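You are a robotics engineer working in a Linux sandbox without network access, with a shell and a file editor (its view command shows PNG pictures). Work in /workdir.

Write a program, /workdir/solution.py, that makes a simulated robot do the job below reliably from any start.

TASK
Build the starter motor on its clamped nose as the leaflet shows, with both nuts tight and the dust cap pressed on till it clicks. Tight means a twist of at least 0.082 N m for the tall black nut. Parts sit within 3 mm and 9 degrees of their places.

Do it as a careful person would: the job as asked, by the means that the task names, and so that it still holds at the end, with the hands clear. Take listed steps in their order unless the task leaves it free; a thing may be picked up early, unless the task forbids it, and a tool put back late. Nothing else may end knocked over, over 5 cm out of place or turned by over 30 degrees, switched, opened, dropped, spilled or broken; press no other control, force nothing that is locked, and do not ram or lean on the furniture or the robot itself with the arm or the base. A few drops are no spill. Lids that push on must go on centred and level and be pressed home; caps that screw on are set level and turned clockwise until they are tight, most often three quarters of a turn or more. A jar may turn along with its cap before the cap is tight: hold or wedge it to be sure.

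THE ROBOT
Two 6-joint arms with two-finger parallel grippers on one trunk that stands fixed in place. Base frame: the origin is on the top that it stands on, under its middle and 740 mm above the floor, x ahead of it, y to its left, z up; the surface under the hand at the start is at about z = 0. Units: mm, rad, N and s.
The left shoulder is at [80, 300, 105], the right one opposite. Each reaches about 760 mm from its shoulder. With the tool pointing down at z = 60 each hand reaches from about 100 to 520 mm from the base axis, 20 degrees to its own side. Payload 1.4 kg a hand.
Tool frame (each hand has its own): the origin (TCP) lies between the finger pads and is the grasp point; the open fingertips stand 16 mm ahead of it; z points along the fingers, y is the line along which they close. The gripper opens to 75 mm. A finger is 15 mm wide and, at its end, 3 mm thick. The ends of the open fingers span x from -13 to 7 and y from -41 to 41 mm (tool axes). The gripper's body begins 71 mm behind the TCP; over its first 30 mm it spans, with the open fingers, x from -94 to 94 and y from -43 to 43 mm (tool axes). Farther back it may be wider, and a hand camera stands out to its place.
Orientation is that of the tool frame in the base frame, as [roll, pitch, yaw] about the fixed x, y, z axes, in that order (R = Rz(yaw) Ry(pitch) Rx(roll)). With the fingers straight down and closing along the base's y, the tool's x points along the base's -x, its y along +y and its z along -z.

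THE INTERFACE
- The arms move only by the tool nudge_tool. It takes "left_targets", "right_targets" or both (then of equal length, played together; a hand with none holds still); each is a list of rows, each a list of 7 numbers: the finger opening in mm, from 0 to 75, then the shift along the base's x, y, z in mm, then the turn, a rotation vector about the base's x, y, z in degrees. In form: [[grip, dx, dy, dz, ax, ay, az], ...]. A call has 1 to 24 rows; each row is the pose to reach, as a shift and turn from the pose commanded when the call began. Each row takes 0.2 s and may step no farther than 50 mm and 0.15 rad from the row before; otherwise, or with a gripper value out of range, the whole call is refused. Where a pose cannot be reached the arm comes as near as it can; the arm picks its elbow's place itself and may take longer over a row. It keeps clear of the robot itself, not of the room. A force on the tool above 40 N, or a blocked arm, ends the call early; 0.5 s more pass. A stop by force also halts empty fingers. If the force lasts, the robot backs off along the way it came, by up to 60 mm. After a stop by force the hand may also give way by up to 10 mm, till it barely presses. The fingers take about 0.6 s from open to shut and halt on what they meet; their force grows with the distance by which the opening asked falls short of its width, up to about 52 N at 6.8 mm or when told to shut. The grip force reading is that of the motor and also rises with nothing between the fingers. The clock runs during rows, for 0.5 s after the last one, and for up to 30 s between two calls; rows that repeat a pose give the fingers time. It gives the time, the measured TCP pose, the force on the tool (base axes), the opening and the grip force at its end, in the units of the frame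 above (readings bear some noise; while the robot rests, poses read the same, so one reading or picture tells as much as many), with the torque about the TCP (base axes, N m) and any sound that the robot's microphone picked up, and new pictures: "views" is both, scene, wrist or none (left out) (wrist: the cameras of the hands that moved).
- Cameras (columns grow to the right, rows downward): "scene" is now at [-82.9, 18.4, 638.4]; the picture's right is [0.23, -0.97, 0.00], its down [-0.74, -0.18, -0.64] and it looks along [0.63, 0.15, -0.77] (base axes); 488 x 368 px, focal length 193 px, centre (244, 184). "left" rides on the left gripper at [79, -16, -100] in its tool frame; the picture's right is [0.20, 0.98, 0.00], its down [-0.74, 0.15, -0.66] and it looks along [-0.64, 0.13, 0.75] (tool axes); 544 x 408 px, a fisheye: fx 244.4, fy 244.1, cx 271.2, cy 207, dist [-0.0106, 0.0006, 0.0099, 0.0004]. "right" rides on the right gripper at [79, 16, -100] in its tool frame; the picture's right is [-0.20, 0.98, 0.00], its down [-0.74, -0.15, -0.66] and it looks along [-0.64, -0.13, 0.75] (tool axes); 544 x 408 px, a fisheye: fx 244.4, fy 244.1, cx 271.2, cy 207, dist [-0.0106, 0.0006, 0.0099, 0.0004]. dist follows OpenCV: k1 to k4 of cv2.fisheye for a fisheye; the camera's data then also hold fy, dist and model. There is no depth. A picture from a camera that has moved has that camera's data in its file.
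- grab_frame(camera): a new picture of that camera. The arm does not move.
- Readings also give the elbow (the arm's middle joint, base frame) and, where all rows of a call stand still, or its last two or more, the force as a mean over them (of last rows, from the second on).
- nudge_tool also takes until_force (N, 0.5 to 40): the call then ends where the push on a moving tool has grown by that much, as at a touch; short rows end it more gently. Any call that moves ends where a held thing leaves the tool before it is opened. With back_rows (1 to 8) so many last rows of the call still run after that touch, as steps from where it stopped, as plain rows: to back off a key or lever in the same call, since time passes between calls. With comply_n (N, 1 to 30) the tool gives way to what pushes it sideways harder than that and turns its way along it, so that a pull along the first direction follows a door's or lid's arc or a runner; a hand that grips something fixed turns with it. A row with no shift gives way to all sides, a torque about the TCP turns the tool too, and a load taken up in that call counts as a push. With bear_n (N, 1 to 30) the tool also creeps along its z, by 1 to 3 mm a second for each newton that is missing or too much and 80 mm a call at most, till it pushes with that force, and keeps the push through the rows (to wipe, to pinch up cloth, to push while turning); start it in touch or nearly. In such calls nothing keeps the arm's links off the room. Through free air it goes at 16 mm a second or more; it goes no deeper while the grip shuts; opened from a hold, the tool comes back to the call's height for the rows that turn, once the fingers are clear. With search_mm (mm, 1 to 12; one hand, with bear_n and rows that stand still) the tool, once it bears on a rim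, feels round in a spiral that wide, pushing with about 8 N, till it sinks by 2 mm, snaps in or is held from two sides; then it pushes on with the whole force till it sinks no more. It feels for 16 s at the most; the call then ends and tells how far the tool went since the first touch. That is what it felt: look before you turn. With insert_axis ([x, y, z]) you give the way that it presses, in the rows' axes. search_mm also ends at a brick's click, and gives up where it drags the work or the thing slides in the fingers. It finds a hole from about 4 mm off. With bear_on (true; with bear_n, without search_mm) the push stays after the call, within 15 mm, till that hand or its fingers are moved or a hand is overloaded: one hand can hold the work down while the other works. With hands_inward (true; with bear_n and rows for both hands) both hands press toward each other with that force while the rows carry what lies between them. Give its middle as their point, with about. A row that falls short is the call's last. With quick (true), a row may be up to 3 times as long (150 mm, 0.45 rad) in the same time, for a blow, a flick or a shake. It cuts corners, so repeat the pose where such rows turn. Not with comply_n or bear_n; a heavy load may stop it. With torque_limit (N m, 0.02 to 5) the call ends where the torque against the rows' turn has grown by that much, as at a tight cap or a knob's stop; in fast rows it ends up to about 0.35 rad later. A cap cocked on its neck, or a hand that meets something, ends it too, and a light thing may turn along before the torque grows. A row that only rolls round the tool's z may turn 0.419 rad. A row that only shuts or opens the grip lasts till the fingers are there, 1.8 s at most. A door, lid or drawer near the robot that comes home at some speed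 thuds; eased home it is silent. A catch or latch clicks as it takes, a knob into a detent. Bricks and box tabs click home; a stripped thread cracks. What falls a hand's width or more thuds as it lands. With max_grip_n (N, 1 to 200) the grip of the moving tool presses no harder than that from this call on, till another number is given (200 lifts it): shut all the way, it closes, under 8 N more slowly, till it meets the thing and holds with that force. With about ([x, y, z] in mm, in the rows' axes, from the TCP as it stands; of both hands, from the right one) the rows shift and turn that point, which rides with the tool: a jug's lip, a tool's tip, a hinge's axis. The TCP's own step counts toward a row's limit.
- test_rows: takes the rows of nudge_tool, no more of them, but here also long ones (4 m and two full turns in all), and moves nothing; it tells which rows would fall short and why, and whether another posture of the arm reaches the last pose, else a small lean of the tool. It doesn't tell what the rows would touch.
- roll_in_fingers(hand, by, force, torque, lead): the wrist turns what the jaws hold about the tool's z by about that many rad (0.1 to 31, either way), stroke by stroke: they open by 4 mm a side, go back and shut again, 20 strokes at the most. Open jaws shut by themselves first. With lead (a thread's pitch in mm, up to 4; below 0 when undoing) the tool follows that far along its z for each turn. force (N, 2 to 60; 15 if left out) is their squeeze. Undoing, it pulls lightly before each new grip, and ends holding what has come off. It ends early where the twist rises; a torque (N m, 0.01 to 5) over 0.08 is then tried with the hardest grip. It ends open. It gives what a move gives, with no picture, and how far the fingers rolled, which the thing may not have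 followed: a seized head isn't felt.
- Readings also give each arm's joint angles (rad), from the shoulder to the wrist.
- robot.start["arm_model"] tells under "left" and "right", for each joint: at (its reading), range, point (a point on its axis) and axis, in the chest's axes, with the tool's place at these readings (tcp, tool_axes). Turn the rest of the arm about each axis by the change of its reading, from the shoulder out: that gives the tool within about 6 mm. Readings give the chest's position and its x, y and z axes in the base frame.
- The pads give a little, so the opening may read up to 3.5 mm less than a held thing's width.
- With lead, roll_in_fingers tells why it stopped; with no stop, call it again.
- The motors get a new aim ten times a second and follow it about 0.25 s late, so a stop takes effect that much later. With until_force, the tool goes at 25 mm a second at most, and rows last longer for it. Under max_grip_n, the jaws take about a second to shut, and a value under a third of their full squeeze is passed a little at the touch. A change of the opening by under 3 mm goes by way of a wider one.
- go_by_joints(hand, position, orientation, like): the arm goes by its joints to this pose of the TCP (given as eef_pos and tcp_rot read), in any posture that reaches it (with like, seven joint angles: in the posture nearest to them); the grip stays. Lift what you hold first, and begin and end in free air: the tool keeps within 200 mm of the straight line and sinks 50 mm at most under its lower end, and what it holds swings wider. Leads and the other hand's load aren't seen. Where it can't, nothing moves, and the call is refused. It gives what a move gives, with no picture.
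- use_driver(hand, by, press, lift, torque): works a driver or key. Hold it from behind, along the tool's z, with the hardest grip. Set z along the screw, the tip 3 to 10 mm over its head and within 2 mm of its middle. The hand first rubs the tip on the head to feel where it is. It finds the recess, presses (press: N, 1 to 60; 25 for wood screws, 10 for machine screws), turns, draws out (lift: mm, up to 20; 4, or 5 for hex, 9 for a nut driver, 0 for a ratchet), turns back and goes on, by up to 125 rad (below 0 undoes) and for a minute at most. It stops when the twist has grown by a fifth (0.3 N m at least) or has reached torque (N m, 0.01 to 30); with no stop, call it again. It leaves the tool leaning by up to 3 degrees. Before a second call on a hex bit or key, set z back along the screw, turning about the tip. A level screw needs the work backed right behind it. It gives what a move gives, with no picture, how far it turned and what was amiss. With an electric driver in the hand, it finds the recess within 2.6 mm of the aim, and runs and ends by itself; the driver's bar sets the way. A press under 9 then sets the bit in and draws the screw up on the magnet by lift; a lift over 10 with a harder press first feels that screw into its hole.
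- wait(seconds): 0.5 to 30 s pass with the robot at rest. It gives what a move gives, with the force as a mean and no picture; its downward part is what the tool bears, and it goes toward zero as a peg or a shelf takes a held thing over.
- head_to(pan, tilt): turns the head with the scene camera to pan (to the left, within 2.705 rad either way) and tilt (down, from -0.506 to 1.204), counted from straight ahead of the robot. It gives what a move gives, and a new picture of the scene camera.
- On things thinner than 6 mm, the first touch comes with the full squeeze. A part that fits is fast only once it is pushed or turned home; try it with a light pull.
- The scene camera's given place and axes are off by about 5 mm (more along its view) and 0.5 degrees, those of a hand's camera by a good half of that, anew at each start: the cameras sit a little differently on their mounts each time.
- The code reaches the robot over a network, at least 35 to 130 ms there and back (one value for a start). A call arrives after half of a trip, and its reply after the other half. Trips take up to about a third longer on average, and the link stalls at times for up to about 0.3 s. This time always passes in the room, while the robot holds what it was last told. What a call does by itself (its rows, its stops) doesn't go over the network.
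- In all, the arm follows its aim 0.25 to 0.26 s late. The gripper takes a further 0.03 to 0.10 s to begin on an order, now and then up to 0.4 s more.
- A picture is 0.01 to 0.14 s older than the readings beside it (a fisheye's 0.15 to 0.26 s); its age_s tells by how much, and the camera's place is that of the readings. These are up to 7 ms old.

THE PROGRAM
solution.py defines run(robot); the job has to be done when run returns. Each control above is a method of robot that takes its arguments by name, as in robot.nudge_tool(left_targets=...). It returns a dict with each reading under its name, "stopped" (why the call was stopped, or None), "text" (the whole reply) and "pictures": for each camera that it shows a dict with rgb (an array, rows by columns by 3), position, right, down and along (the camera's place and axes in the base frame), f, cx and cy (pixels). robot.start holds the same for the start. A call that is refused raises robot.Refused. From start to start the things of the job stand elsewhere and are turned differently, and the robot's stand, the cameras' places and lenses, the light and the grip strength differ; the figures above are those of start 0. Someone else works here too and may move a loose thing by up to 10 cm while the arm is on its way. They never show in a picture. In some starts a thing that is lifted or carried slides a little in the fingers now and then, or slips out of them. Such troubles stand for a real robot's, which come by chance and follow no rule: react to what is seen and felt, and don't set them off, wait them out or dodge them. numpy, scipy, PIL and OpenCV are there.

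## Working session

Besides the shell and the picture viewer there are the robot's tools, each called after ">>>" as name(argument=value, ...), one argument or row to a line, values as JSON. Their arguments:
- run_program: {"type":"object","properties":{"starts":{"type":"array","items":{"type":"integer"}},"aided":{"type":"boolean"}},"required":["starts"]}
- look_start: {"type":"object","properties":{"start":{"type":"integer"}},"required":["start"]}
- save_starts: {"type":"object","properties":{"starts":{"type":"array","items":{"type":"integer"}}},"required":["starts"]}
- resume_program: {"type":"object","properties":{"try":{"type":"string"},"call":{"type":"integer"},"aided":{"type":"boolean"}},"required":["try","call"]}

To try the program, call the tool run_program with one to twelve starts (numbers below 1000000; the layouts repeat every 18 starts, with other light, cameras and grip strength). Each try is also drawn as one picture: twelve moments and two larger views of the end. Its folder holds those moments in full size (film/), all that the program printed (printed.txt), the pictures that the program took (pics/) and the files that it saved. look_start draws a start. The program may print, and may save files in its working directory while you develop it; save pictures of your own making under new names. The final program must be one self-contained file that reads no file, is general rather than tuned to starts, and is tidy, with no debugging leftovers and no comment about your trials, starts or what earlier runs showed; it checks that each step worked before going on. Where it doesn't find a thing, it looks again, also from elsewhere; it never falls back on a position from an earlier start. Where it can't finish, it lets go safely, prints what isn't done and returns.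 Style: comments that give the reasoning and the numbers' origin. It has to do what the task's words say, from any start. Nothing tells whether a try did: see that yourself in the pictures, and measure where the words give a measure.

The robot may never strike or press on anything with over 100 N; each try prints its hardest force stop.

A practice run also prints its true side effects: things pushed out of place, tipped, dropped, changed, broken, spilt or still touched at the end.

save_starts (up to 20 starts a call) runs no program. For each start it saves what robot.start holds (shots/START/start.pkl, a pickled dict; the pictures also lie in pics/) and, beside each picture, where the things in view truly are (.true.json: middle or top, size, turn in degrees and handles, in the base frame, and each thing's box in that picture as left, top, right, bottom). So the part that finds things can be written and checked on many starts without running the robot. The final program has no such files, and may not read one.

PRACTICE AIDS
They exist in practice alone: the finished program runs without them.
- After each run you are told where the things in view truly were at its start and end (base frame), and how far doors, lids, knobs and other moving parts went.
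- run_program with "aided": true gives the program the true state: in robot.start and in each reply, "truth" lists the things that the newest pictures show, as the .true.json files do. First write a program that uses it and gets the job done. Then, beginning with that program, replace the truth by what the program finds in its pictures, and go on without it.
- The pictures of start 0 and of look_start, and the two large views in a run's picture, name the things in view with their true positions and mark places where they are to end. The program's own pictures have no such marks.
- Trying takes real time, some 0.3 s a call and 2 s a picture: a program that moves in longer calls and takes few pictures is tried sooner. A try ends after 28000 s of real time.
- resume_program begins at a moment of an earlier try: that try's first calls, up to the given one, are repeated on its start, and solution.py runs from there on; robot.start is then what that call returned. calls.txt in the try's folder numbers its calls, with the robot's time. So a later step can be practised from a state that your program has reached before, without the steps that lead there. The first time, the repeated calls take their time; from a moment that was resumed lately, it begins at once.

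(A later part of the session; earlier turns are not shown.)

```bash
cd /workdir/dev; cat src/g_arm.py
```

```text
# ---------------------------------------------------------------------------------------------
# Moving an arm
# ---------------------------------------------------------------------------------------------
PARK = np.array([0.3, -0.75, 1.75, 1.3, 0, 0])      # the left arm, folded back over its own side
JOINT_RESERVE = 0.05    # the commands lie up to 0.02 rad from the readings and must stay in range


class Trouble(Exception):
    """A step went wrong; another try may work."""


class GiveUp(Exception):
    """The job can't be finished."""


class Arm:
    """One arm: its readings turned into the map's frame, its moves and its camera."""

    def __init__(self, robot, side):
        self.robot, self.side, self.reply = robot, side, robot.start
        self.model = ArmModel(side, inverse(self.read_pose) @ camera_pose(robot.start["pictures"][side]))
        self.mirror = np.ones(6) if side == "left" else np.array([-1, 1, 1, 1, -1, -1])
        self.aim = self.read_pose       # what it would read at rest if nothing were in its way
        self.grip = 75.0                # the opening last asked for
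        self.held = None                # the thing in the fingers, in tool axes
        self.correction = np.eye(4)     # what the last picture of the motor added to the model
        self.tint = None
        self.snapped = False            # whether a snap was heard since it last took something

    def reading(self, name):
        return self.reply[f"{self.side}_{name}"]

    @property
    def gap(self):
        return self.reading("finger_gap")

    @property
    def read_pose(self):
        roll, pitch, yaw = self.reading("tcp_rot")
        return shift(*self.reading("eef_pos")) @ turn(Z, yaw) @ turn(Y, pitch) @ turn(X, roll)

    @property
    def joints(self):
        return self.model.true_joints(solve_joints(self.model.nominal_base, self.read_pose))

    @property
    def pose(self):
        return self.correction @ chain(self.model.base(), self.joints)[6]

    @property
    def load(self):
        """The held thing in the map's frame."""
        return Thing(self.held.kind, self.pose @ self.held.pose)

    def solve(self, pose):
        return solve_joints(self.model.base(), pose)

    def look(self):
        view = View(self.robot.grab_frame(camera=self.side)["pictures"][self.side], self.model, self.gap)
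        view.pose = self.correction @ view.pose
        if self.tint is not None:
            view.find_bench(self.tint)
        return view

    def send(self, aims, **options):
        """Runs a row to each of the poses, which are given as read; tells why they were stopped."""
        for first in range(0, len(aims), 24):
            some = np.array(aims[first:first + 24])
            rows = np.insert(difference(some, self.aim) / np.repeat([1, DEG], 3), 0, self.grip, 1)
            self.reply = self.robot.nudge_tool(**{f"{self.side}_targets": rows.tolist()}, **options)
            self.snapped |= any(sound in str(self.reply.get("heard")) for sound in ("snap", "click"))
            short = "out of reach" in self.reply["text"]
            self.aim = self.read_pose if self.reply["stopped"] or short or "bear_n" in options else some[-1]
            if short:
                raise Trouble(f"the {self.side} arm fell short")
            if self.reply["stopped"]:
                return self.reply["stopped"]
        return None

    def as_read(self, joints):
        if np.isnan(joints).any():
            raise Trouble(f"a place is beyond the {self.side} arm")
        return chain(self.model.nominal_base, self.model.read_joints(joints))[6]

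    def line(self, poses, speed, turn_rate=0.4):
        """Rows that lead straight from pose to pose, at so many mm and rad a second."""
        aims = [self.aim]
        for pose in poses:
            way = difference(self.as_read(self.solve(inverse(self.correction) @ pose)), aims[-1])
            count = 1 + int(max(length(way[:3]) / speed, length(way[3:]) / turn_rate) / 0.2)
            aims += [moved(aims[-1], way * (i + 1) / count) for i in range(count)]
        return aims[1:]

    def glide(self, aims, share):
        """A move through free air. Friction and the load leave the hand a millimetre or two off;
        the share of that which would come again the next time is allowed for."""
        stopped = self.send(aims + aims[-1:] * 2)
        if stopped:
            raise Trouble(f"the {self.side} arm was stopped: {stopped}")
        miss = difference(self.read_pose, self.aim)
        if miss[Z] < 2.5:       # else it may be resting on something
            self.aim = moved(self.aim, share * miss)

    def slide(self, pose):
        self.glide(self.line([pose], 60), 0.5)

    def reach(self, pose):
        for _ in range(5):
            self.slide(pose)
            if (abs(difference(pose, self.pose)[:3]) < (1.2, 1.2, 0.8)).all():
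                break

    def push(self, pose, **options):
        """A slow move that may meet something. The arm gives way at 2.3 N a millimetre."""
        aims = self.line([pose], 25)
        return self.send(aims + aims[-1:] * 2, **options)

    def set_grip(self, opening, **options):
        self.grip = float(np.clip(opening, 0, 75))
        self.send([self.aim] * 2, **options)

    def clearance(self, joints, points, gap, held=None):
        """How near the hand, what it holds and the forearm come to the points, at each posture.
        All but the fingers count as 5 mm larger, and keep off the bench too."""
        solids = hand_solids(gap, self.model.nominal_mount)
        body = np.vstack([solid.corners for solid in solids[2:]])
        result = []
        for frames in chain(self.model.base(), joints):
            tool = frames[6]
            near = points[length(points - apply(tool, [0, 0, -110])) < 260]
            local = apply(inverse(tool), near)
            distances = [solid.distance(local) - 5 * (i > 1) for i, solid in enumerate(solids)]
            distances.append(apply(tool, body)[:, Z] - 5)
            if held:
                distances.append(held.distance(local))
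            for end, start in frames[[[2, 3], [3, 4]], :3, 3]:      # links, some 35 mm in radius
                along = ((near - start) @ (end - start) / length(end - start) ** 2).clip(0, 1)
                distances.append(length(near - start - np.outer(along, end - start)) - 42)
            result.append(np.concatenate(distances).min())
        return np.array(result)

    def raised(self, joints, height):
        """The posture with the tool at least that high. Where the wrist's range ends, it leans."""
        pose = chain(self.model.base(), joints)[6]
        lifted = self.solve(shift(z=max(0, height - pose[Z, 3])) @ pose)
        if np.isnan(lifted).any():
            return joints - (0, max(0, height - pose[Z, 3]) / 500, 0, 0, 0, 0)
        return lifted.clip(JOINT_MIN + JOINT_RESERVE, JOINT_MAX - JOINT_RESERVE)

    def path(self, corners):
        """Postures from corner to corner, each within a row's reach of the one before."""
        path = []
        for start, end in zip(corners, corners[1:]):
            tools = chain(self.model.base(), np.linspace(start, end, 21))[:, 6]
            steps = difference(tools[1:], tools[:-1])
            rows = 20 * max(length(steps[:, :3]).max() / 36, length(steps[:, 3:]).max() / 0.13)
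            path += list(np.linspace(start, end, 1 + int(np.ceil(rows - 1e-3)))[1:])
        return np.array(path or corners[-1:])

    def travel(self, goal, points):
        """Goes to a posture by the lowest way that keeps well clear of the points."""
        self.correction = np.eye(4)
        start = self.joints
        ends = chain(self.model.base(), np.array([start, goal]))[:, 6, :3, 3]
        best = (-np.inf,)
        for drawn_in, height in itertools.product((False, True), (0, 90, 140, 190, 230, 280)):
            corners = [start, self.raised(start, height), self.raised(goal, height), goal]
            if drawn_in:
                corners[2:2] = [np.r_[joints[0], (joints[1:4] + PARK[1:4]) / 2, joints[4:]]
                                for joints in corners[1:3]]
            path = self.path(corners)
            probes = np.vstack([path, (path + np.vstack([start, path[:-1]])) / 2])
            tools = chain(self.model.base(), probes)[:, 6]
            bulk = np.vstack([[0, 0, 16], *([self.held.skin] if self.held else [])])
            room = np.minimum(self.clearance(probes, points, max(self.grip, self.gap), self.held),
                              (tools[:, Z, :3] @ bulk.T).min(1) + tools[:, Z, 3])
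            # The arm cuts corners by up to 15 mm at speed, but begins and ends exactly.
            spare = (room - np.minimum(20, length(tools[:, None, :3, 3] - ends).min(1) / 4)).min()
            if spare > best[0]:
                best = spare, path
            if spare > 0:
                break
        self.glide([self.as_read(joints) for joints in best[1]], 0.7)
```

```bash
cd /workdir/dev; cat src/h_plan.py src/i_fit.py
```

```text
# ---------------------------------------------------------------------------------------------
# The leaflet's steps, and how to hold each part
# ---------------------------------------------------------------------------------------------
HOVER = 30      # from this high over its grasp the hand looks at a part
APPROACH = 12   # from this high over the first thing that a part can meet it looks at the motor
PECK = 4        # a try goes from so far over a rim to so far under it; a miss presses with 9 N
THREAD = 6.0    # a nut slides down its stud till it is this high over its washer


class Step:
    """One part and its place.

    seat:   its pose on the nose
    rim:    how high over the seat it is when it has to slip onto or into something
    width:  its width between the fingers, and tip: how high up it their ends come
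    leans:  the hand's leans that suit it, in degrees, the best first
    let_go: how high over the seat it is let go, where the hand can't follow it down
    above:  how high over the seat it has to pass something else on its way to the rim
    slant:  how far outward it keeps for each millimetre that it has yet to sink to the rim"""

    def __init__(self, kind, seat, rim, width, tip, leans=(25, 32, 18, 40, 10), let_go=0.0, above=0, slant=0.0):
        self.kind, self.seat, self.rim, self.width, self.tip = kind, seat, rim, width, tip
        self.leans, self.let_go, self.slant = leans, let_go, slant
        self.arrival = max(rim, above) + APPROACH
        self.flanged = kind.radius > STUD
        self.opening = min(75, max(width, 12) + 12)
        self.releasing = width + 4

    def way_in(self, height):
        """The part's pose, from its seat, while it is still so high."""
        return shift(self.slant * max(0, height - self.rim - PECK), 0, height)

    def grasp(self, lean, heading=0, cant=0):
        """The tool's pose on the part, whose axis passes amid what the pads cover of it."""
        hand = turn(X, cant * DEG) @ hand_pose(0, lean * DEG)
        if not -20 < lean < 50:
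            grip = min(self.tip + 5.5, self.kind.height - 3)
            return turn(Z, heading * DEG) @ shift(z=grip) @ hand @ shift(z=-12)
        covered = (self.kind.prisms[0].top - self.tip) / np.tan(max(lean, 1) * DEG)
        behind = min(3.6, covered / 2) if self.tip < 0 else 3.6
        return turn(Z, heading * DEG) @ shift(-behind, 0, self.tip) @ hand @ shift(-6, 0, -16)

    def grasps(self, lying, rough):
        """Each grasp with what speaks against it.

        The fingers keep off the ears of a flange. A part that has fallen over is taken at a slant,
        and so can be turned upright. Rough grasps will do to move a part about on the bench."""
        leans, headings, cants = self.leans, (0, 15, -15, 28, -28) if self.flanged else (0,), (0,)
        if lying:
            leans = (50, 57, -50, -57) + (70, 90, 115, -70, -90) * rough
        elif rough:
            leans, cants = (25, 32, 18, 40, 10, 47, 0, -12), (0, 14, -14) if self.tip > 0 else (0,)
        if rough and self.kind.symmetry and not self.flanged:
            headings = range(0, 360 // self.kind.symmetry, 30)
        return [(0.15 * rank + abs(np.sin(2 * heading * DEG)) / 3, self.grasp(lean, heading, cant))
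                for rank, lean in enumerate(leans) for heading in headings for cant in cants]


# The heights follow from the parts' sizes: the studs end at 144, the armature's shaft at 140,
# its commutator at 119 and its core at 92. A brush slides down the commutator into its holder.
STEPS = [
    Step(LARGE_BEARING, shift(z=48), rim=5, width=26, tip=4.5, leans=(40, 46, 33)),
    Step(GASKET, shift(z=50), rim=94, width=56.2, tip=-2.5, let_go=30),
    Step(ARMATURE, shift(z=33), rim=25, width=19.8, tip=73.5),
    Step(CAN, shift(z=52), rim=39.7, width=54, tip=36, above=88),
    Step(PLATE, shift(z=102), rim=42, width=57.2, tip=-0.5),
    *(Step(BRUSH, turn(Z, angle) @ shift(15.9, 0, 105), rim=6, width=7.8, tip=9,
           leans=(18, 25, 10, 32, 3), slant=0.8) for angle in BRUSH_ANGLES),
    Step(RED_WASHER, shift(z=120), rim=20, width=17.8, tip=-2.5, let_go=7),
    Step(COVER, shift(z=105), rim=20, width=57, tip=7, above=35),
    Step(SMALL_BEARING, shift(z=128), rim=12, width=22, tip=3.5),
    *(Step(WASHER, shift(x, 0, 128), rim=16, width=16.7, tip=-2.5, let_go=7) for x in (STUD, -STUD)),
    *(Step(NUT, shift(x, 0, 130 + THREAD), rim=14 - THREAD, width=12, tip=3) for x in (STUD, -STUD)),
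    Step(CAP, shift(z=128), rim=9, width=32.8, tip=4),
]

# A way to carry a thing. The hand takes it at the pose pick and arrives over its goal at the
# pose arrival. The goal is its seat, unless a stopover on the bench is given.
Plan = namedtuple("Plan", "cost step arm grasp thing pick arrival stopover", defaults=[None] * 4)


def cheapest_first(plans):
    return sorted((plan for plan in plans if plan.cost < np.inf), key=lambda plan: plan.cost)


def tool_poses(thing, grasp, gap):
    """The tool's pose for each turn in which the thing looks the same, kept out of the bench."""
    count = thing.kind.symmetry or 24
    tools = thing.pose @ turn(Z, np.arange(count) * 2 * np.pi / count) @ grasp
    lowest = tools[:, Z, 3] + 16 * tools[:, Z, Z] - abs(tools[:, Z, :2]) @ (6, gap / 2)
    return shift(z=np.maximum(0, -0.5 - lowest)) @ tools


def easiest(plan, thing, lead_in, gap, points):
    """The tool pose on the thing to which the arm can best come down the lead-in, and its cost."""
    tools = tool_poses(thing, plan.grasp, gap)
    low, high = plan.arm.solve(tools), plan.arm.solve(lead_in @ tools)
    margin = np.minimum(joint_margin(low), joint_margin(high)) - JOINT_RESERVE
    askew = abs(tools[:, Z, Y])
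    costs = 0.02 / (abs(margin) + 0.01) + 0.2 * low[:, 4] ** 2 + 0.1 * low[:, 5] ** 2 + 4 * askew
    costs[(margin < 0) | (askew > 0.3) | (tools[:, Z, Z] > 0)] = np.inf
    best = np.inf, tools[0]
    for i in np.argsort(costs):
        if costs[i] >= best[0]:
            break
        room = plan.arm.clearance(np.array([low[i], high[i]]), points, gap).min()
        cost = costs[i] + 4 / (min(abs(room), 10) + 1) - 4 / 11
        if room > 0 and cost < best[0]:
            best = cost, tools[i]
    return best


def with_pick(plans, thing, points):
    """Those of the plans whose hand can get at the thing."""
    found = []
    for plan in plans:
        cost, pick = easiest(plan, thing, shift(z=HOVER), plan.step.opening, points)
        found.append(plan._replace(cost=plan.cost + cost, thing=thing, pick=pick))
    return cheapest_first(found)


def with_seat(plans, nose, points):
    """Those of the plans whose hand can bring its part home."""
    found = []
    for plan in plans:
        step = plan.step
        low, high = (nose.pose @ step.seat @ step.way_in(height) for height in (step.let_go, step.arrival))
        cost, place = easiest(plan, Thing(step.kind, low), high @ inverse(low), step.releasing, points)
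        found.append(plan._replace(cost=plan.cost + cost, arrival=high @ inverse(low) @ place))
    return cheapest_first(found)


def with_stopover(plans, stopover, points):
    """Those of the plans whose hand can put its part down like this."""
    found = []
    for plan in plans:
        cost, place = easiest(plan, stopover, shift(z=HOVER), plan.step.opening, points)
        found.append(plan._replace(cost=plan.cost + cost, arrival=shift(z=HOVER) @ place, stopover=stopover))
    return cheapest_first(found)


# ---------------------------------------------------------------------------------------------
# Putting a held part in its place
# ---------------------------------------------------------------------------------------------
def check_grip(arm, step):
    if arm.gap < step.width - 4.5:      # the pads give by up to 3.5 mm
        arm.held = None
        raise Trouble(f"the {step.kind.name} isn't in the fingers")


def sight_load(arm, views, fresh=False):
    """Measures how the part sits in the fingers.

    It stands still in the views while the background changes. They tell little of its distance,
    which at first follows from the height at which it was taken. It may then slide between the
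    pads or swing about them; that is believed only if its outline clearly fits better so."""
    for view in views:
        view.pose = views[-1].pose
    kind, tool = arm.held.kind, views[-1].tool
    pose, pads, axes = tool @ arm.held.pose, apply(tool, [0, 0, 13]), turn(Z, yaw_of(tool))

    def refined(start, doubt):      # the doubt is ahead, across and up, then about those
        freedom = np.kron(np.eye(2), axes[:3, :3]) * doubt * (1, 1, 1, 1, 1, bool(kind.symmetry))
        end = fit([Thing(kind, start)], views, pads, freedom) @ start
        return score([Thing(kind, end)], views, ()), end

    if fresh:
        shifts = disc(4, 0.4)
        kept = refined(best_pose(kind, [pose], views, shifts, (), 0.005 * length(shifts)),
                       (1.5, 1.5, 0.5, 0.01, 0.02, 0.05))
    else:
        kept = refined(pose, (0.1, 0.2, 0.1, 0.003, 0.015, 0.005))
    swings = np.linspace(-0.3, 0.3, 1 + 2 * int(kind.size / 2))
    shifts = apply(axes @ turn(X, np.pi / 2), disc(6, 0.5))
    slid = refined(best_pose(kind, about(pads, axes @ turn(Y, swings) @ axes.T) @ pose, views, shifts, (),
                             0.01 * length(shifts) + 0.3 * abs(swings)[:, None]),
                   (0.7, 0.5, 0.7, 0.01, 0.03, 0.02))
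    arm.held.pose = inverse(tool) @ (slid if slid[0] > kept[0] + 0.02 + 1 / kind.size else kept)[1]


def sight_motor(arm, motor, focus):
    """Takes a view and corrects its place, and the arm's, by where the motor shows in it."""
    view = arm.look()
    loads = [Thing(arm.held.kind, view.tool @ arm.held.pose)] if arm.held else []
    shifts = disc(4, 0.5)
    start = shifts[scan(motor, [view], shifts, loads).argmax()]
    move = fit(motor, [view], focus, np.diag([1.5, 1.5, 1, 0.003, 0.003, 0.006]), loads, start)
    view.pose = inverse(move) @ view.pose
    arm.correction = view.tool @ inverse(arm.pose) @ arm.correction
    return view


class Fitting:
    """The held part's way from over the motor into its seat."""

    def __init__(self, arm, step, motor):
        self.arm, self.step, self.motor = arm, step, motor
        self.seat = motor[0].pose @ step.seat

    @property
    def offset(self):
        return inverse(self.seat) @ self.arm.load.pose

    @property
    def height(self):
        return self.offset[Z, 3]

    @property
    def yaw(self):
        """The nearest turn in which the part fits."""
        yaw = yaw_of(self.offset)
        return np.pi * round(yaw / np.pi) if self.step.kind.symmetry == 2 else yaw

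    def over(self, height):
        """The hand's pose that has the part square over its seat."""
        return self.seat @ self.step.way_in(height) @ turn(Z, self.yaw) @ inverse(self.arm.held.pose)

    def onward(self, height):
        """The same once the motor guides the part: only the fingers are kept on the axis."""
        grip = np.array([0, 0, self.step.tip + 4])
        return shift(*apply(self.seat, grip + (0, 0, height)) - apply(self.arm.load.pose, grip)) @ self.arm.pose

    def sight(self):
        check_grip(self.arm, self.step)
        return sight_motor(self.arm, self.motor, self.arm.load.pose[:3, 3])

    def line_up(self):
        rim = self.step.rim
        if abs(self.height - rim - APPROACH) > 4:
            if self.height < rim + 2:
                self.arm.slide(shift(z=PECK) @ self.arm.pose)
            self.arm.slide(self.over(rim + APPROACH))
        upper = self.sight()
        self.arm.slide(self.over(rim + PECK))
        sight_load(self.arm, [upper, self.sight()])
        for _ in range(2):
            if length(self.offset[:2, 3]) > 1 or abs(self.height - rim - PECK) > 2.5:
                self.arm.slide(self.over(rim + PECK))
                self.sight()

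    def trust(self, view, known, doubt):
        """Moves the part along the camera's line of sight toward what is known of its place: that
        it lies off by so much ahead or upward."""
        ray = unit(self.arm.load.middle - view.eye)
        slope = ray @ unit(known)
        depth = -length(known) * slope / (slope ** 2 + (doubt * self.step.kind.size / 15) ** 2)
        self.arm.held.pose = inverse(self.arm.pose) @ shift(*ray * np.clip(depth, -3, 3)) @ self.arm.load.pose

    def peck(self):
        """Tells whether the part got past the rim."""
        rim = self.step.rim
        self.arm.push(self.over(rim - PECK))
        view = self.sight()
        if self.height > rim - PECK / 2:
            self.trust(view, np.array([0, 0, self.height - rim]), 0.4)
            return False
        self.trust(view, (self.arm.load.pose - self.seat)[:3, 3] * (1, 1, 0), 0.7)
        return True

    def sink(self, attempt):
        """Slides it down. Where it caught before, it is eased and tried toward another side."""
        goal = self.step.let_go or -3
        aside = shift(*apply(turn(Z, 2.4 * attempt), [1.5 * (attempt > 0), 0, 0]))
        if attempt:
            self.arm.push(aside @ self.onward(self.height + 2))
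        if self.height > goal + 9:
            self.arm.push(aside @ self.onward(max(goal, 1)), until_force=9)
        self.arm.push(aside @ self.onward(max(goal, self.height - 4.5)))
        self.sight()

    def feel(self):
        """Lets the hand feel round for the way in; tells whether the part got past the rim."""
        self.arm.send([self.arm.aim] * 3, bear_n=4, search_mm=4, insert_axis=[0, 0, -1])
        self.sight()
        return self.height < self.step.rim - PECK / 2

    def insert(self):
        step = self.step
        for tries in range(1, 9):
            self.line_up()
            if self.peck() or tries % 4 == 0 and self.feel():
                for attempt in range(8):
                    self.sink(attempt)
                    if self.height < (step.let_go + 4 if step.let_go else 1.8):
                        return
                    if attempt and self.height > step.rim - 2.5:
                        break
        raise Trouble(f"the {step.kind.name} won't go in")

    def press_home(self):
        """Presses harder and harder, up to about 30 N, till the snap is heard."""
        for depth in range(4, 26, 3):
            if self.arm.snapped:
                return
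            self.arm.push(self.onward(-depth))
        if not self.arm.snapped:
            raise Trouble(f"the {self.step.kind.name} didn't click")

    def release(self):
        """Lets go and gives the part as it should now sit."""
        part = Thing(self.step.kind, self.seat @ turn(Z, self.yaw))
        if self.step.kind is CAP:
            self.arm.push(self.over(-1))
        self.arm.set_grip(self.step.releasing)
        self.arm.held = None
        self.arm.slide(shift(z=15) @ self.arm.pose)
        return part


def seat_error(arm, part, motor):
    """How far over its seat a part shows in a new picture; None if it doesn't show."""
    view = sight_motor(arm, motor + [part], part.middle)
    rises = np.outer(np.arange(-2, 30, 0.5), (0, 0, 1))
    seen = Thing(part.kind, best_pose(part.kind, [part.pose], [view], rises, motor, 0.004 * length(rises)))
    return (seen.pose - part.pose)[Z, 3] if score([seen], [view], motor) > 0.15 else None
```

```bash
cd /workdir/dev; cat src/k_job.py; cat wrap.py
```

```text
# ---------------------------------------------------------------------------------------------
# The job
# ---------------------------------------------------------------------------------------------
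# Postures of the left arm whose pictures cover its side of the bench twice over, with every
# joint varied so that its error shows. The hand stays above the studs and short of the leaflets.
SURVEY = np.array([
    [0.1, -0.2, 1.65, 1.35, 0.1, -0.1], [0.85, -0.3, 1.95, 1.4, 0.7, -0.7], [0.85, 0, 1.7, 1.35, 0.5, -1.85],
    [0.5, 0.05, 1.75, 1.3, 0.7, -1.7], [0.25, -0.05, 1.6, 1.4, 0.05, -1.6], [-0.4, -0.15, 1.7, 1.3, 0.15, -1.7],
    [-0.65, -0.15, 1.6, 1.35, -0.05, -1.7], [-0.95, -0.35, 1.95, 1.15, 0.25, -1.6],
    [-0.8, -0.5, 2.15, 0.65, 0.75, -1.0], [-0.95, 0.2, 1.3, 1.4, -0.1, 1.65], [-0.85, -0.3, 2.05, 1.4, -0.65, 1.7],
    [-0.25, -0.05, 1.45, 1.35, -0.05, 1.4], [-0.1, -0.2, 1.95, 1.4, -0.6, 1.4]])


class Job:
    def __init__(self, robot):
        self.robot = robot
        self.arms = [Arm(robot, side) for side in ("left", "right")]
        self.to_do = list(STEPS)
        self.nuts_tight = False
        self.motor = []     # the nose and what is on it
        self.loose = []     # the parts on the bench
        self.racks = []
        self.clutter = self.bare = np.zeros((0, 3))
        self.last_seen = {}     # by kind, where a part was before it went missing
        self.plan = None        # the one being carried out
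        self.failed = []        # those that went wrong

    def obstacles(self, but=None):
        return np.vstack([self.clutter, *(thing.skin for thing in self.motor + self.loose + self.racks
                                          if thing is not but)])

    def park(self, arm):
        if abs(arm.joints - PARK * arm.mirror).max() > 0.1:
            arm.travel(PARK * arm.mirror, self.obstacles())

    def go(self, arm, joints):
        """Only one arm is out at a time."""
        for other in self.arms:
            if other is not arm:
                self.park(other)
        arm.travel(joints, self.obstacles())

    # Looking ---------------------------------------------------------------------------------
    def survey(self):
        views = [View(self.robot.start["pictures"][arm.side], arm.model, arm.gap) for arm in self.arms]
        for arm in self.arms:
            for joints in SURVEY * arm.mirror:
                self.go(arm, joints)
                views.append(arm.look())
            own = [view for view in views if view.model is arm.model]
            arm.tint = bench_tint(own)
            for view in own:
                view.find_bench(arm.tint)
        calibrate(views, [(3, 60, 5), (3, 24, 3), (1.5, 9, 1), (1.5, 4, 0.6)])
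        self.motor = find(NOSE, 1, views, []) or self.search(NOSE, 1, np.array([350, 0, 0]))
        self.racks = find(HOLDER, 1, views, self.motor)
        kinds = [step.kind for step in STEPS]
        for kind in sorted(set(kinds), key=lambda kind: -kind.size):
            self.note(find(kind, kinds.count(kind), views, self.motor + self.racks + self.loose))
        self.clutter, self.bare = clutter(views, self.motor + self.racks + self.loose)

    def note(self, things):
        self.loose += things
        for thing in things:
            if thing.kind.rack and thing.pose[Z, 3] > 10:
                self.racks.append(Thing(thing.kind.rack[0], thing.pose @ shift(z=-thing.kind.rack[1])))
            cells = ((self.clutter[:, :2] - MAP_LOW) / 6).astype(int)
            self.clutter = self.clutter[~footprints([thing], 6, 12)[tuple(cells.T)]]

    def search(self, kind, count, near):
        """Looks again: round the given spot, then all over, then all over from other places."""
        for swing in (0, 0.2, -0.2):
            stops = [(arm, joints) for arm in self.arms for joints in (SURVEY + swing * np.eye(6)[0]) * arm.mirror
                     if swing == 0 or arm.clearance(joints[None], self.obstacles(), arm.gap)[0] > 15]
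            order = np.argsort([length((arm.model.camera(joints)[:3, 3] - near)[:2]) for arm, joints in stops])
            views = []
            for batch in (order[:7], order[7:]):
                for arm, joints in (stops[i] for i in sorted(batch)):
                    self.go(arm, joints)
                    views.append(arm.look())
                calibrate(views[-len(batch):], [(1.5, 9, 1), (1.5, 4, 0.6)])
                found = find(kind, count, views, self.motor + self.racks + self.loose)
                if found:
                    return found
        raise GiveUp(f"the {kind.name} is nowhere to be seen")

    def neighbours(self, thing):
        return [other for other in self.motor + self.loose + self.racks
                if other is not thing and length(other.middle - thing.middle) < 3 * other.kind.size + 20]

    # Planning --------------------------------------------------------------------------------
    def holds(self, steps, lying, rough=False):
        """Plans as far as the arm and the grasp go. What failed before costs more."""
        return [Plan(cost + 0.4 * sum(plan.arm is arm and np.allclose(plan.grasp, grasp) for plan in self.failed),
                     step, arm, grasp)
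                for step in steps for arm in self.arms for cost, grasp in step.grasps(lying, rough)]

    def stopovers(self, kind, rests, points):
        """The part on free spots of the bench, those between the arms and the motor first."""
        spots = self.bare[np.argsort(length(self.bare - (270, 0.7 * self.motor[0].middle[Y], 0)))]
        room = KDTree(points[:, :2]).query(spots[:, :2])[0]
        spots = spots[room > max(kind.size + 10, 35)]
        for _ in range(14):
            if len(spots):
                for rest in rests:
                    count = 6 if tilt_of(rest) > 0.8 else 3 if kind.symmetry == 2 else 1
                    for yaw in np.arange(count) * 60 * DEG:
                        yield Thing(kind, shift(*spots[0]) @ turn(Z, yaw) @ rest)
                spots = spots[length(spots - spots[0]) > 50]

    def relays(self, homeward, thing):
        """Plans to move a thing to where a hand can take it home from."""
        points, kind = self.obstacles(thing), thing.kind
        plans = with_pick(self.holds(self.to_do[:1], thing.lying, rough=True), thing, points)[:16]
        # The armature is too top-heavy to be stood on its shaft for choice.
        rests = [np.eye(4)] * (kind is not ARMATURE or not thing.lying) + kind.rests()[1:] * thing.lying
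        for stopover in self.stopovers(kind, rests, points) if plans else ():
            for onward in with_pick(homeward[stopover.lying], stopover, points)[:1]:
                for plan in with_stopover(plans, stopover, points)[:1]:
                    yield plan._replace(cost=plan.cost + onward.cost)

    def choose(self):
        """The plan for the next part. Parts that are alike may go in in any order."""
        kind = self.to_do[0].kind
        steps = [step for step in self.to_do if step.kind is kind]
        if not any(thing.kind is kind for thing in self.loose):
            self.note(self.search(kind, len(steps), self.last_seen.get(kind, self.motor[0].middle)))
        things = [thing for thing in self.loose if thing.kind is kind]
        points = self.obstacles(things[0] if len(things) == 1 else None)
        homeward = [with_seat(self.holds(steps, lying), self.motor[0], points) for lying in (False, True)]
        plans = [plan for thing in things for plan in with_pick(homeward[thing.lying], thing, self.obstacles(thing))]
        if not plans:
            plans = [plan for thing in things for plan in itertools.islice(self.relays(homeward, thing), 8)]
        if not plans:
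            raise GiveUp(f"no hand can bring the {kind.name} to its place")
        return cheapest_first(plans)[0]

    # Carrying --------------------------------------------------------------------------------
    def pick(self, plan):
        arm, step, thing = plan.arm, plan.step, plan.thing
        arm.grip = step.opening
        self.go(arm, arm.solve(shift(z=HOVER) @ plan.pick))
        self.last_seen[thing.kind] = thing.middle
        if likeness(thing, [arm.look()], 8, self.neighbours(thing), any_turn=not thing.lying) < FOUND:
            self.loose.remove(thing)
            raise Trouble(f"the {thing.kind.name} isn't where it was")
        tools = tool_poses(thing, plan.grasp, step.opening)
        turns = length(difference(tools, plan.pick)[:, 3:])
        if turns.min() > 0.25:
            raise Trouble(f"the {thing.kind.name} has turned")
        goal = tools[turns.argmin()]
        arm.slide(shift(z=10) @ goal)
        arm.reach(goal)
        arm.set_grip(step.width - 10)
        arm.held, arm.snapped = Thing(thing.kind, inverse(arm.pose) @ thing.pose), False
        self.loose.remove(thing)
        arm.slide(shift(z=HOVER) @ goal)
        check_grip(arm, step)
        # The jaws have centred it.
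        arm.held.pose = shift(y=-arm.held.middle[Y]) @ arm.held.pose
        sight_load(arm, [arm.look()], fresh=True)

    def put_down(self, plan):
        arm, rest = plan.arm, plan.stopover
        self.go(arm, arm.solve(plan.arrival))
        check_grip(arm, plan.step)
        sight_load(arm, [arm.look()])
        tools = tool_poses(rest, inverse(arm.held.pose), plan.step.opening)
        goal = tools[length(difference(tools, arm.pose)[:, 3:]).argmin()]
        arm.slide(shift(z=6) @ goal)
        arm.push(shift(z=-1) @ goal)
        arm.set_grip(plan.step.opening)
        self.loose.append(rest)
        arm.held = None
        arm.slide(shift(z=HOVER) @ goal)

    def put_in(self, plan):
        arm, step = plan.arm, plan.step
        self.go(arm, arm.solve(plan.arrival))
        fitting = Fitting(arm, step, self.motor)
        fitting.insert()
        if step.kind is CAP:
            fitting.press_home()
        part = fitting.release()
        seat_error(arm, part, self.motor)
        self.motor.append(part)
        self.to_do.remove(step)

    def tighten_nuts(self):
        """Runs both nuts down before tightening either: one alone would tip the cover. Tightening
        the second may ease the first, which is therefore tried again."""
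        screwings = []
        for nut in (thing for thing in self.motor if thing.kind is NUT):
            step = min((step for step in STEPS if step.kind is NUT),
                       key=lambda step: length((self.motor[0].pose @ step.seat - nut.pose)[:2, 3]))
            screwings.append(max((Screwing(arm, step, nut, lean, self.motor, self.obstacles(nut))
                                  for lean in (32, 25, 40) for arm in self.arms), key=lambda way: way.swing))
        first, second = screwings
        for screwing, work in ((first, first.run_down), (second, second.run_down),
                               (second, second.tighten), (first, first.tighten), (second, second.tighten)):
            arm = screwing.arm
            arm.grip = screwing.step.opening
            screwing.heading = (screwing.first + screwing.last) / 2
            self.go(arm, arm.solve(screwing.hand(screwing.heading, 15)))
            arm.slide(screwing.hand(screwing.heading))
            work()
            screwing.circle((screwing.first + screwing.last) / 2, 0)
            arm.slide(screwing.hand(screwing.heading, 15))
        self.nuts_tight = True

    def advance(self):
        self.plan = None
        if self.to_do[0].kind is CAP and not self.nuts_tight:
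            self.tighten_nuts()
            return
        self.plan = self.choose()
        self.pick(self.plan)
        if self.plan.stopover:
            self.put_down(self.plan)
        else:
            self.put_in(self.plan)

    def recover(self):
        """Empties the hands after a trouble: what one still holds goes back on the bench."""
        for arm in self.arms:
            if arm.held and arm.gap < self.plan.step.width - 4.5:
                self.last_seen[arm.held.kind], arm.held = arm.load.middle, None
            if arm.held:
                step, points = self.plan.step, self.obstacles()
                fitting = Fitting(arm, step, self.motor)
                if length(fitting.offset[:2, 3]) < 20 and fitting.height < step.arrival:
                    arm.push(shift(z=step.arrival - APPROACH / 2 - fitting.height) @ arm.pose)
                as_held = [Plan(0, step, arm, inverse(arm.held.pose))]
                plans = (plan for stopover in self.stopovers(step.kind, [np.eye(4)], points)
                         for plan in with_stopover(as_held, stopover, points))
                self.put_down(next(plans))
            elif arm.gap > arm.grip + 3:
                arm.set_grip(arm.gap + 12)

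    def build(self):
        troubles = []
        while self.to_do:
            try:
                self.recover()
                self.advance()
            except (Trouble, self.robot.Refused) as trouble:
                print(f"Trying again: {trouble}")
                self.failed += [self.plan] if self.plan else []
                troubles.append(len(self.to_do))
                if troubles.count(len(self.to_do)) > 8:
                    raise GiveUp(trouble) from trouble


def run(robot):
    job = Job(robot)
    try:
        job.survey()
        job.build()
        print("The motor is built.")
    except GiveUp as reason:
        print(f"Stopped: {reason}. Not done:", ", ".join(step.kind.name for step in job.to_do))
    for arm in job.arms:
        job.park(arm)
# ---- dev wrapper: logging, overlays, state pickles ----
import pickle,time,os,io,traceback,sys
np.set_printoptions(suppress=True,linewidth=200,precision=1,floatmode='fixed')
KINDS={v.name:v for v in list(globals().values()) if isinstance(v,Kind)}
class Proxy:
    def __init__(s,r): s.r=r; s.start=r.start; s.Refused=r.Refused; s.n=0; s.t=0; s.truth=None
    def __getattr__(s,k):
        f=getattr(s.r,k)
        def g(**kw):
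            s.n+=1; o=f(**kw); s.t=o.get('t',s.t); s.truth=o.get('truth',s.truth); return o
        return g
def log(*a): print(f'[{R.n} {R.t:.0f}]',*a,file=LOGF,flush=True)
class Pk(pickle.Pickler):
    def persistent_id(s,o):
        if o is R: return 'robot'
        if isinstance(o,Kind): return 'K'+o.name
        if isinstance(o,Step) and o in STEPS: return 'S%d'%STEPS.index(o)
        if isinstance(o,type) and globals().get(o.__name__) is o and o.__module__==__name__: return 'C'+o.__name__
class Un(pickle.Unpickler):
    def persistent_load(s,i): return R if i=='robot' else KINDS[i[1:]] if i[0]=='K' else STEPS[int(i[1:])] if i[0]=='S' else globals()[i[1:]]
def save(name,o):
    with open(name,'wb') as f: Pk(f).dump(o)
def crop(v,tgt,half,px=300,things=(),others=(),gamma=.7,text='',second=()):
    d=np.asarray(tgt,float)-v.eye; D=length(d); z=d/D; x=unit(np.cross(z,[0,0,1.])); y=np.cross(z,x)
    a=(np.arange(px)-(px-1)/2)*2*half/px
    o=sample(v.rgb,v.project(np.asarray(tgt)+a[None,:,None]*x+a[:,None,None]*y),cv2.INTER_CUBIC)
    o=np.ascontiguousarray((255*(o[...,::-1]/255.)**gamma).astype(np.uint8))
    for A,B,c in((things,[*others,*second],(0,255,0)),(second,[*others,*things],(255,0,255))):
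      if A:
        Q=visible_edges(v,A,B)[0]-v.eye
        for q in np.stack([Q@x,Q@y],-1)/(Q@z)[...,None]*D*px/2/half+(px-1)/2: cv2.circle(o,tuple((q*8).astype(int).tolist()),5,c,-1,cv2.LINE_8,3)
    cv2.putText(o,text,(2,12),0,.42,(0,255,255),1)
    return o
def after(cls,name,fn,before=None):
    f=getattr(cls,name,None)
    if f is None: return
    def g(*a,**k):
        b=before(*a,**k) if before else None
        r=f(*a,**k)
        try: fn(r,b,*a,**k)
        except Exception: log(traceback.format_exc())
        return r
    setattr(cls,name,g)
def v6(T): d=difference(T,np.eye(4)); d[3:]/=DEG; return d
CUR={}; PRINT=print
def off(job,arm):
    st=CUR.get('step')
    if not arm.held or st is None: return ''
    seat=job.seat(st) if hasattr(job,'seat') else job.motor[0].pose@st.seat
    L=arm.load.pose; H=turn(Z,yaw_of(arm.pose)+np.pi)[:3,:3]; p=2*np.pi/(st.kind.symmetry or 1e9); d=(L[:3,3]-seat[:3,3])@H
    if length(d[:2])>30: return ''
    return str(d)+(' rot%s'%r if abs(r:=np.r_[(L[:3,2]@H)[:2],(yaw_of(inverse(seat)@L)+p/2)%p-p/2]/DEG).max()>1 else '')
def snap(job,arm,view,tgt,half):
    L=[Thing(arm.held.kind,view.tool@arm.held.pose)] if arm.held else []
    cv2.imwrite(f'dbg/{R.n:04d}.png',crop(view,tgt,half,300,L,(),text=f'{R.n}',second=job.motor if length(tgt[:2]-job.motor[0].middle[:2])<80 else ()))
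    save(f'dbg/{R.n:04d}.pkl',dict(rgb=view.rgb,side=arm.side,pose=view.pose,read=view.read,lens=view.lens,gap=view.gap,model=arm.model,tint=arm.tint,held=arm.held,motor=job.motor,step=CUR.get('step')))
def hooks():
    def snd(r,b,arm,steps,**k):
        if CUR.get('step') is None: return
        extra=[f'{x}:{arm.reply[x]}' for x in arm.reply if x not in ('t','text','pictures','stopped','truth') and not x.startswith(('left_','right_','chest','head')) and 'allow a turn' not in x]
        e=difference(steps[-1],b); log(' ',arm.side[0],len(steps),'d',e[:3],'%.0f'%(length(e[3:])/DEG),k or '','g%.1f'%arm.gap,'Fz%.0f'%arm.reading('wrist_force')[2],'TOUCH'+r[14:17] if r and 'changed by' in r else r or '',*extra)
    after(Arm,'send',snd,lambda arm,*a,**k:arm.aim)
    class G: pass
    def gafter(name,fn,before=None):
        setattr(G,name,globals()[name]); after(G,name,fn,before); globals()[name]=getattr(G,name)
    def sl(r,b,arm,views,*a,**k):
        view=views[-1]; L=Thing(arm.held.kind,view.tool@arm.held.pose); H=turn(Z,yaw_of(arm.pose)+np.pi)[:3,:3]; d=difference(L.pose,view.tool@b)
        if length(d[:3])>.4 or length(d[3:])>.015 or k: log('     load',d[:3]@H,d[3:]@H/DEG,'s%.0f'%(100*score([L],views,())),off(JOB,arm))
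        snap(JOB,arm,view,L.middle,L.kind.size+12)
    gafter('sight_load',sl,lambda arm,*a,**k:arm.held.pose.copy())
    def sm(view,b,arm,motor,focus,*a,**k):
        CUR['view']=view
        if isinstance(sys._getframe(2).f_locals.get('self'),Screwing): return
        d=difference(view.tool,b); L=[Thing(arm.held.kind,view.tool@arm.held.pose)] if arm.held else []
        log('    ',sys._getframe(3).f_code.co_name,'m%.1f/%.0f'%(length(d[:3]),100*score(motor,[view],L)),off(JOB,arm))
        snap(JOB,arm,view,*((L[0].middle,L[0].kind.size+12) if L else (np.array(focus),40)))
    gafter('sight_motor',sm,lambda arm,*a,**k:arm.pose)
    def lk(s,p,thing,views,radius,others,**k):
        if len(views)==1 and sys._getframe(2).f_code.co_name!='find':
            d=difference(thing.pose,p); log('   like',thing.middle,d[:3],'%.0f L%.0f s%.0f p%.0f'%(d[5]/DEG,100*s,100*score([thing],views,others),100*paint_share(thing,views,others))); cv2.imwrite(f'dbg/{R.n:04d}.png',crop(views[0],thing.middle,thing.kind.size+12,300,[thing],text=f'{R.n}'))
    gafter('likeness',lk,lambda t,*a,**k:t.pose.copy())
    def fd(r,b,kind,count,views,known):
        if len(r)<count or CUR.get('step'): log('   find',kind.name,len(views),[(t.middle,t.lying) for t in r])
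        if OPT.get('views') and kind is NOSE or CUR.get('step') and len(views)<10: save(f'views{R.n}.pkl',[{k:getattr(v,k) for k in ('rgb','pose','read','lens','gap','model')} for v in views])
    gafter('find',fd)
    def se(r,b,arm,part,motor):
        v=CUR['view']; log('   SEAT',r,'s%.0f p%.0f'%(100*score([part],[v],motor),100*paint_share(part,[v],motor)))
    gafter('seat_error',se)
    after(Screwing,'tighten',lambda r,b,s:log('   TIGHT',s.arm.side,'%.2f h %.2f seen %s fr'%(r,s.height,np.array(s.sightings[-3:])),100*s.friction(np.linspace(s.first,s.last,3))))
    after(Screwing,'run_down',lambda r,b,s:log('   DOWN',s.arm.side,'%.0f'%(2*s.swing/DEG),np.array(s.sightings[::3])))
    after(Screwing,'steady_twist',lambda r,b,s:log('   twist %.2f'%r,s.arm.gap))
    globals()['print']=lambda *a,**k:PRINT(*a,**k) if k else (log('PRINT',*a),PRINT(*a))
    def start_step(job,*a):
        i=17-len(job.to_do); save(f'state{R.n}.pkl',(R.n,job)); log('STEP',i,job.to_do[0].kind.name,'cpu %.0f'%time.process_time())
        if i>=OPT.get('stop',99): raise SystemExit
    after(Job,'advance',lambda *a:None,start_step)
    def chosen(p,b,job):
        CUR['step']=p.step; log('   plan',STEPS.index(p.step),p.arm.side,'cost %.1f lean %.0f'%(p.cost,180-tilt_of(p.arrival)/DEG),'RELAY %s'%p.stopover.middle if p.stopover else '')
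    after(Job,'choose',chosen)
run_final=run
def run(robot):
    global R,LOGF,JOB
    R=Proxy(robot); LOGF=open('log.txt','w'); os.makedirs('dbg',exist_ok=True); hooks()
    init=Job.__init__
    def init2(s,r):
        global JOB
        JOB=s; init(s,r)
    Job.__init__=init2
    try:
        if 'resume' in OPT:
            folder,i=OPT['resume']; R.n,JOB=Un(open(f'/workdir/runs/{folder}/state{i}.pkl','rb')).load()
            if 'exp' in OPT: exec(open('/workdir/dev/'+OPT['exp']).read(),globals())
            else:
                JOB.build(); [JOB.park(a) for a in JOB.arms]
        else: run_final(R)
    except SystemExit: pass
    except Exception: log(traceback.format_exc(-2)); print(traceback.format_exc()[-150:])
    log('END cpu %.0f'%time.process_time())
```

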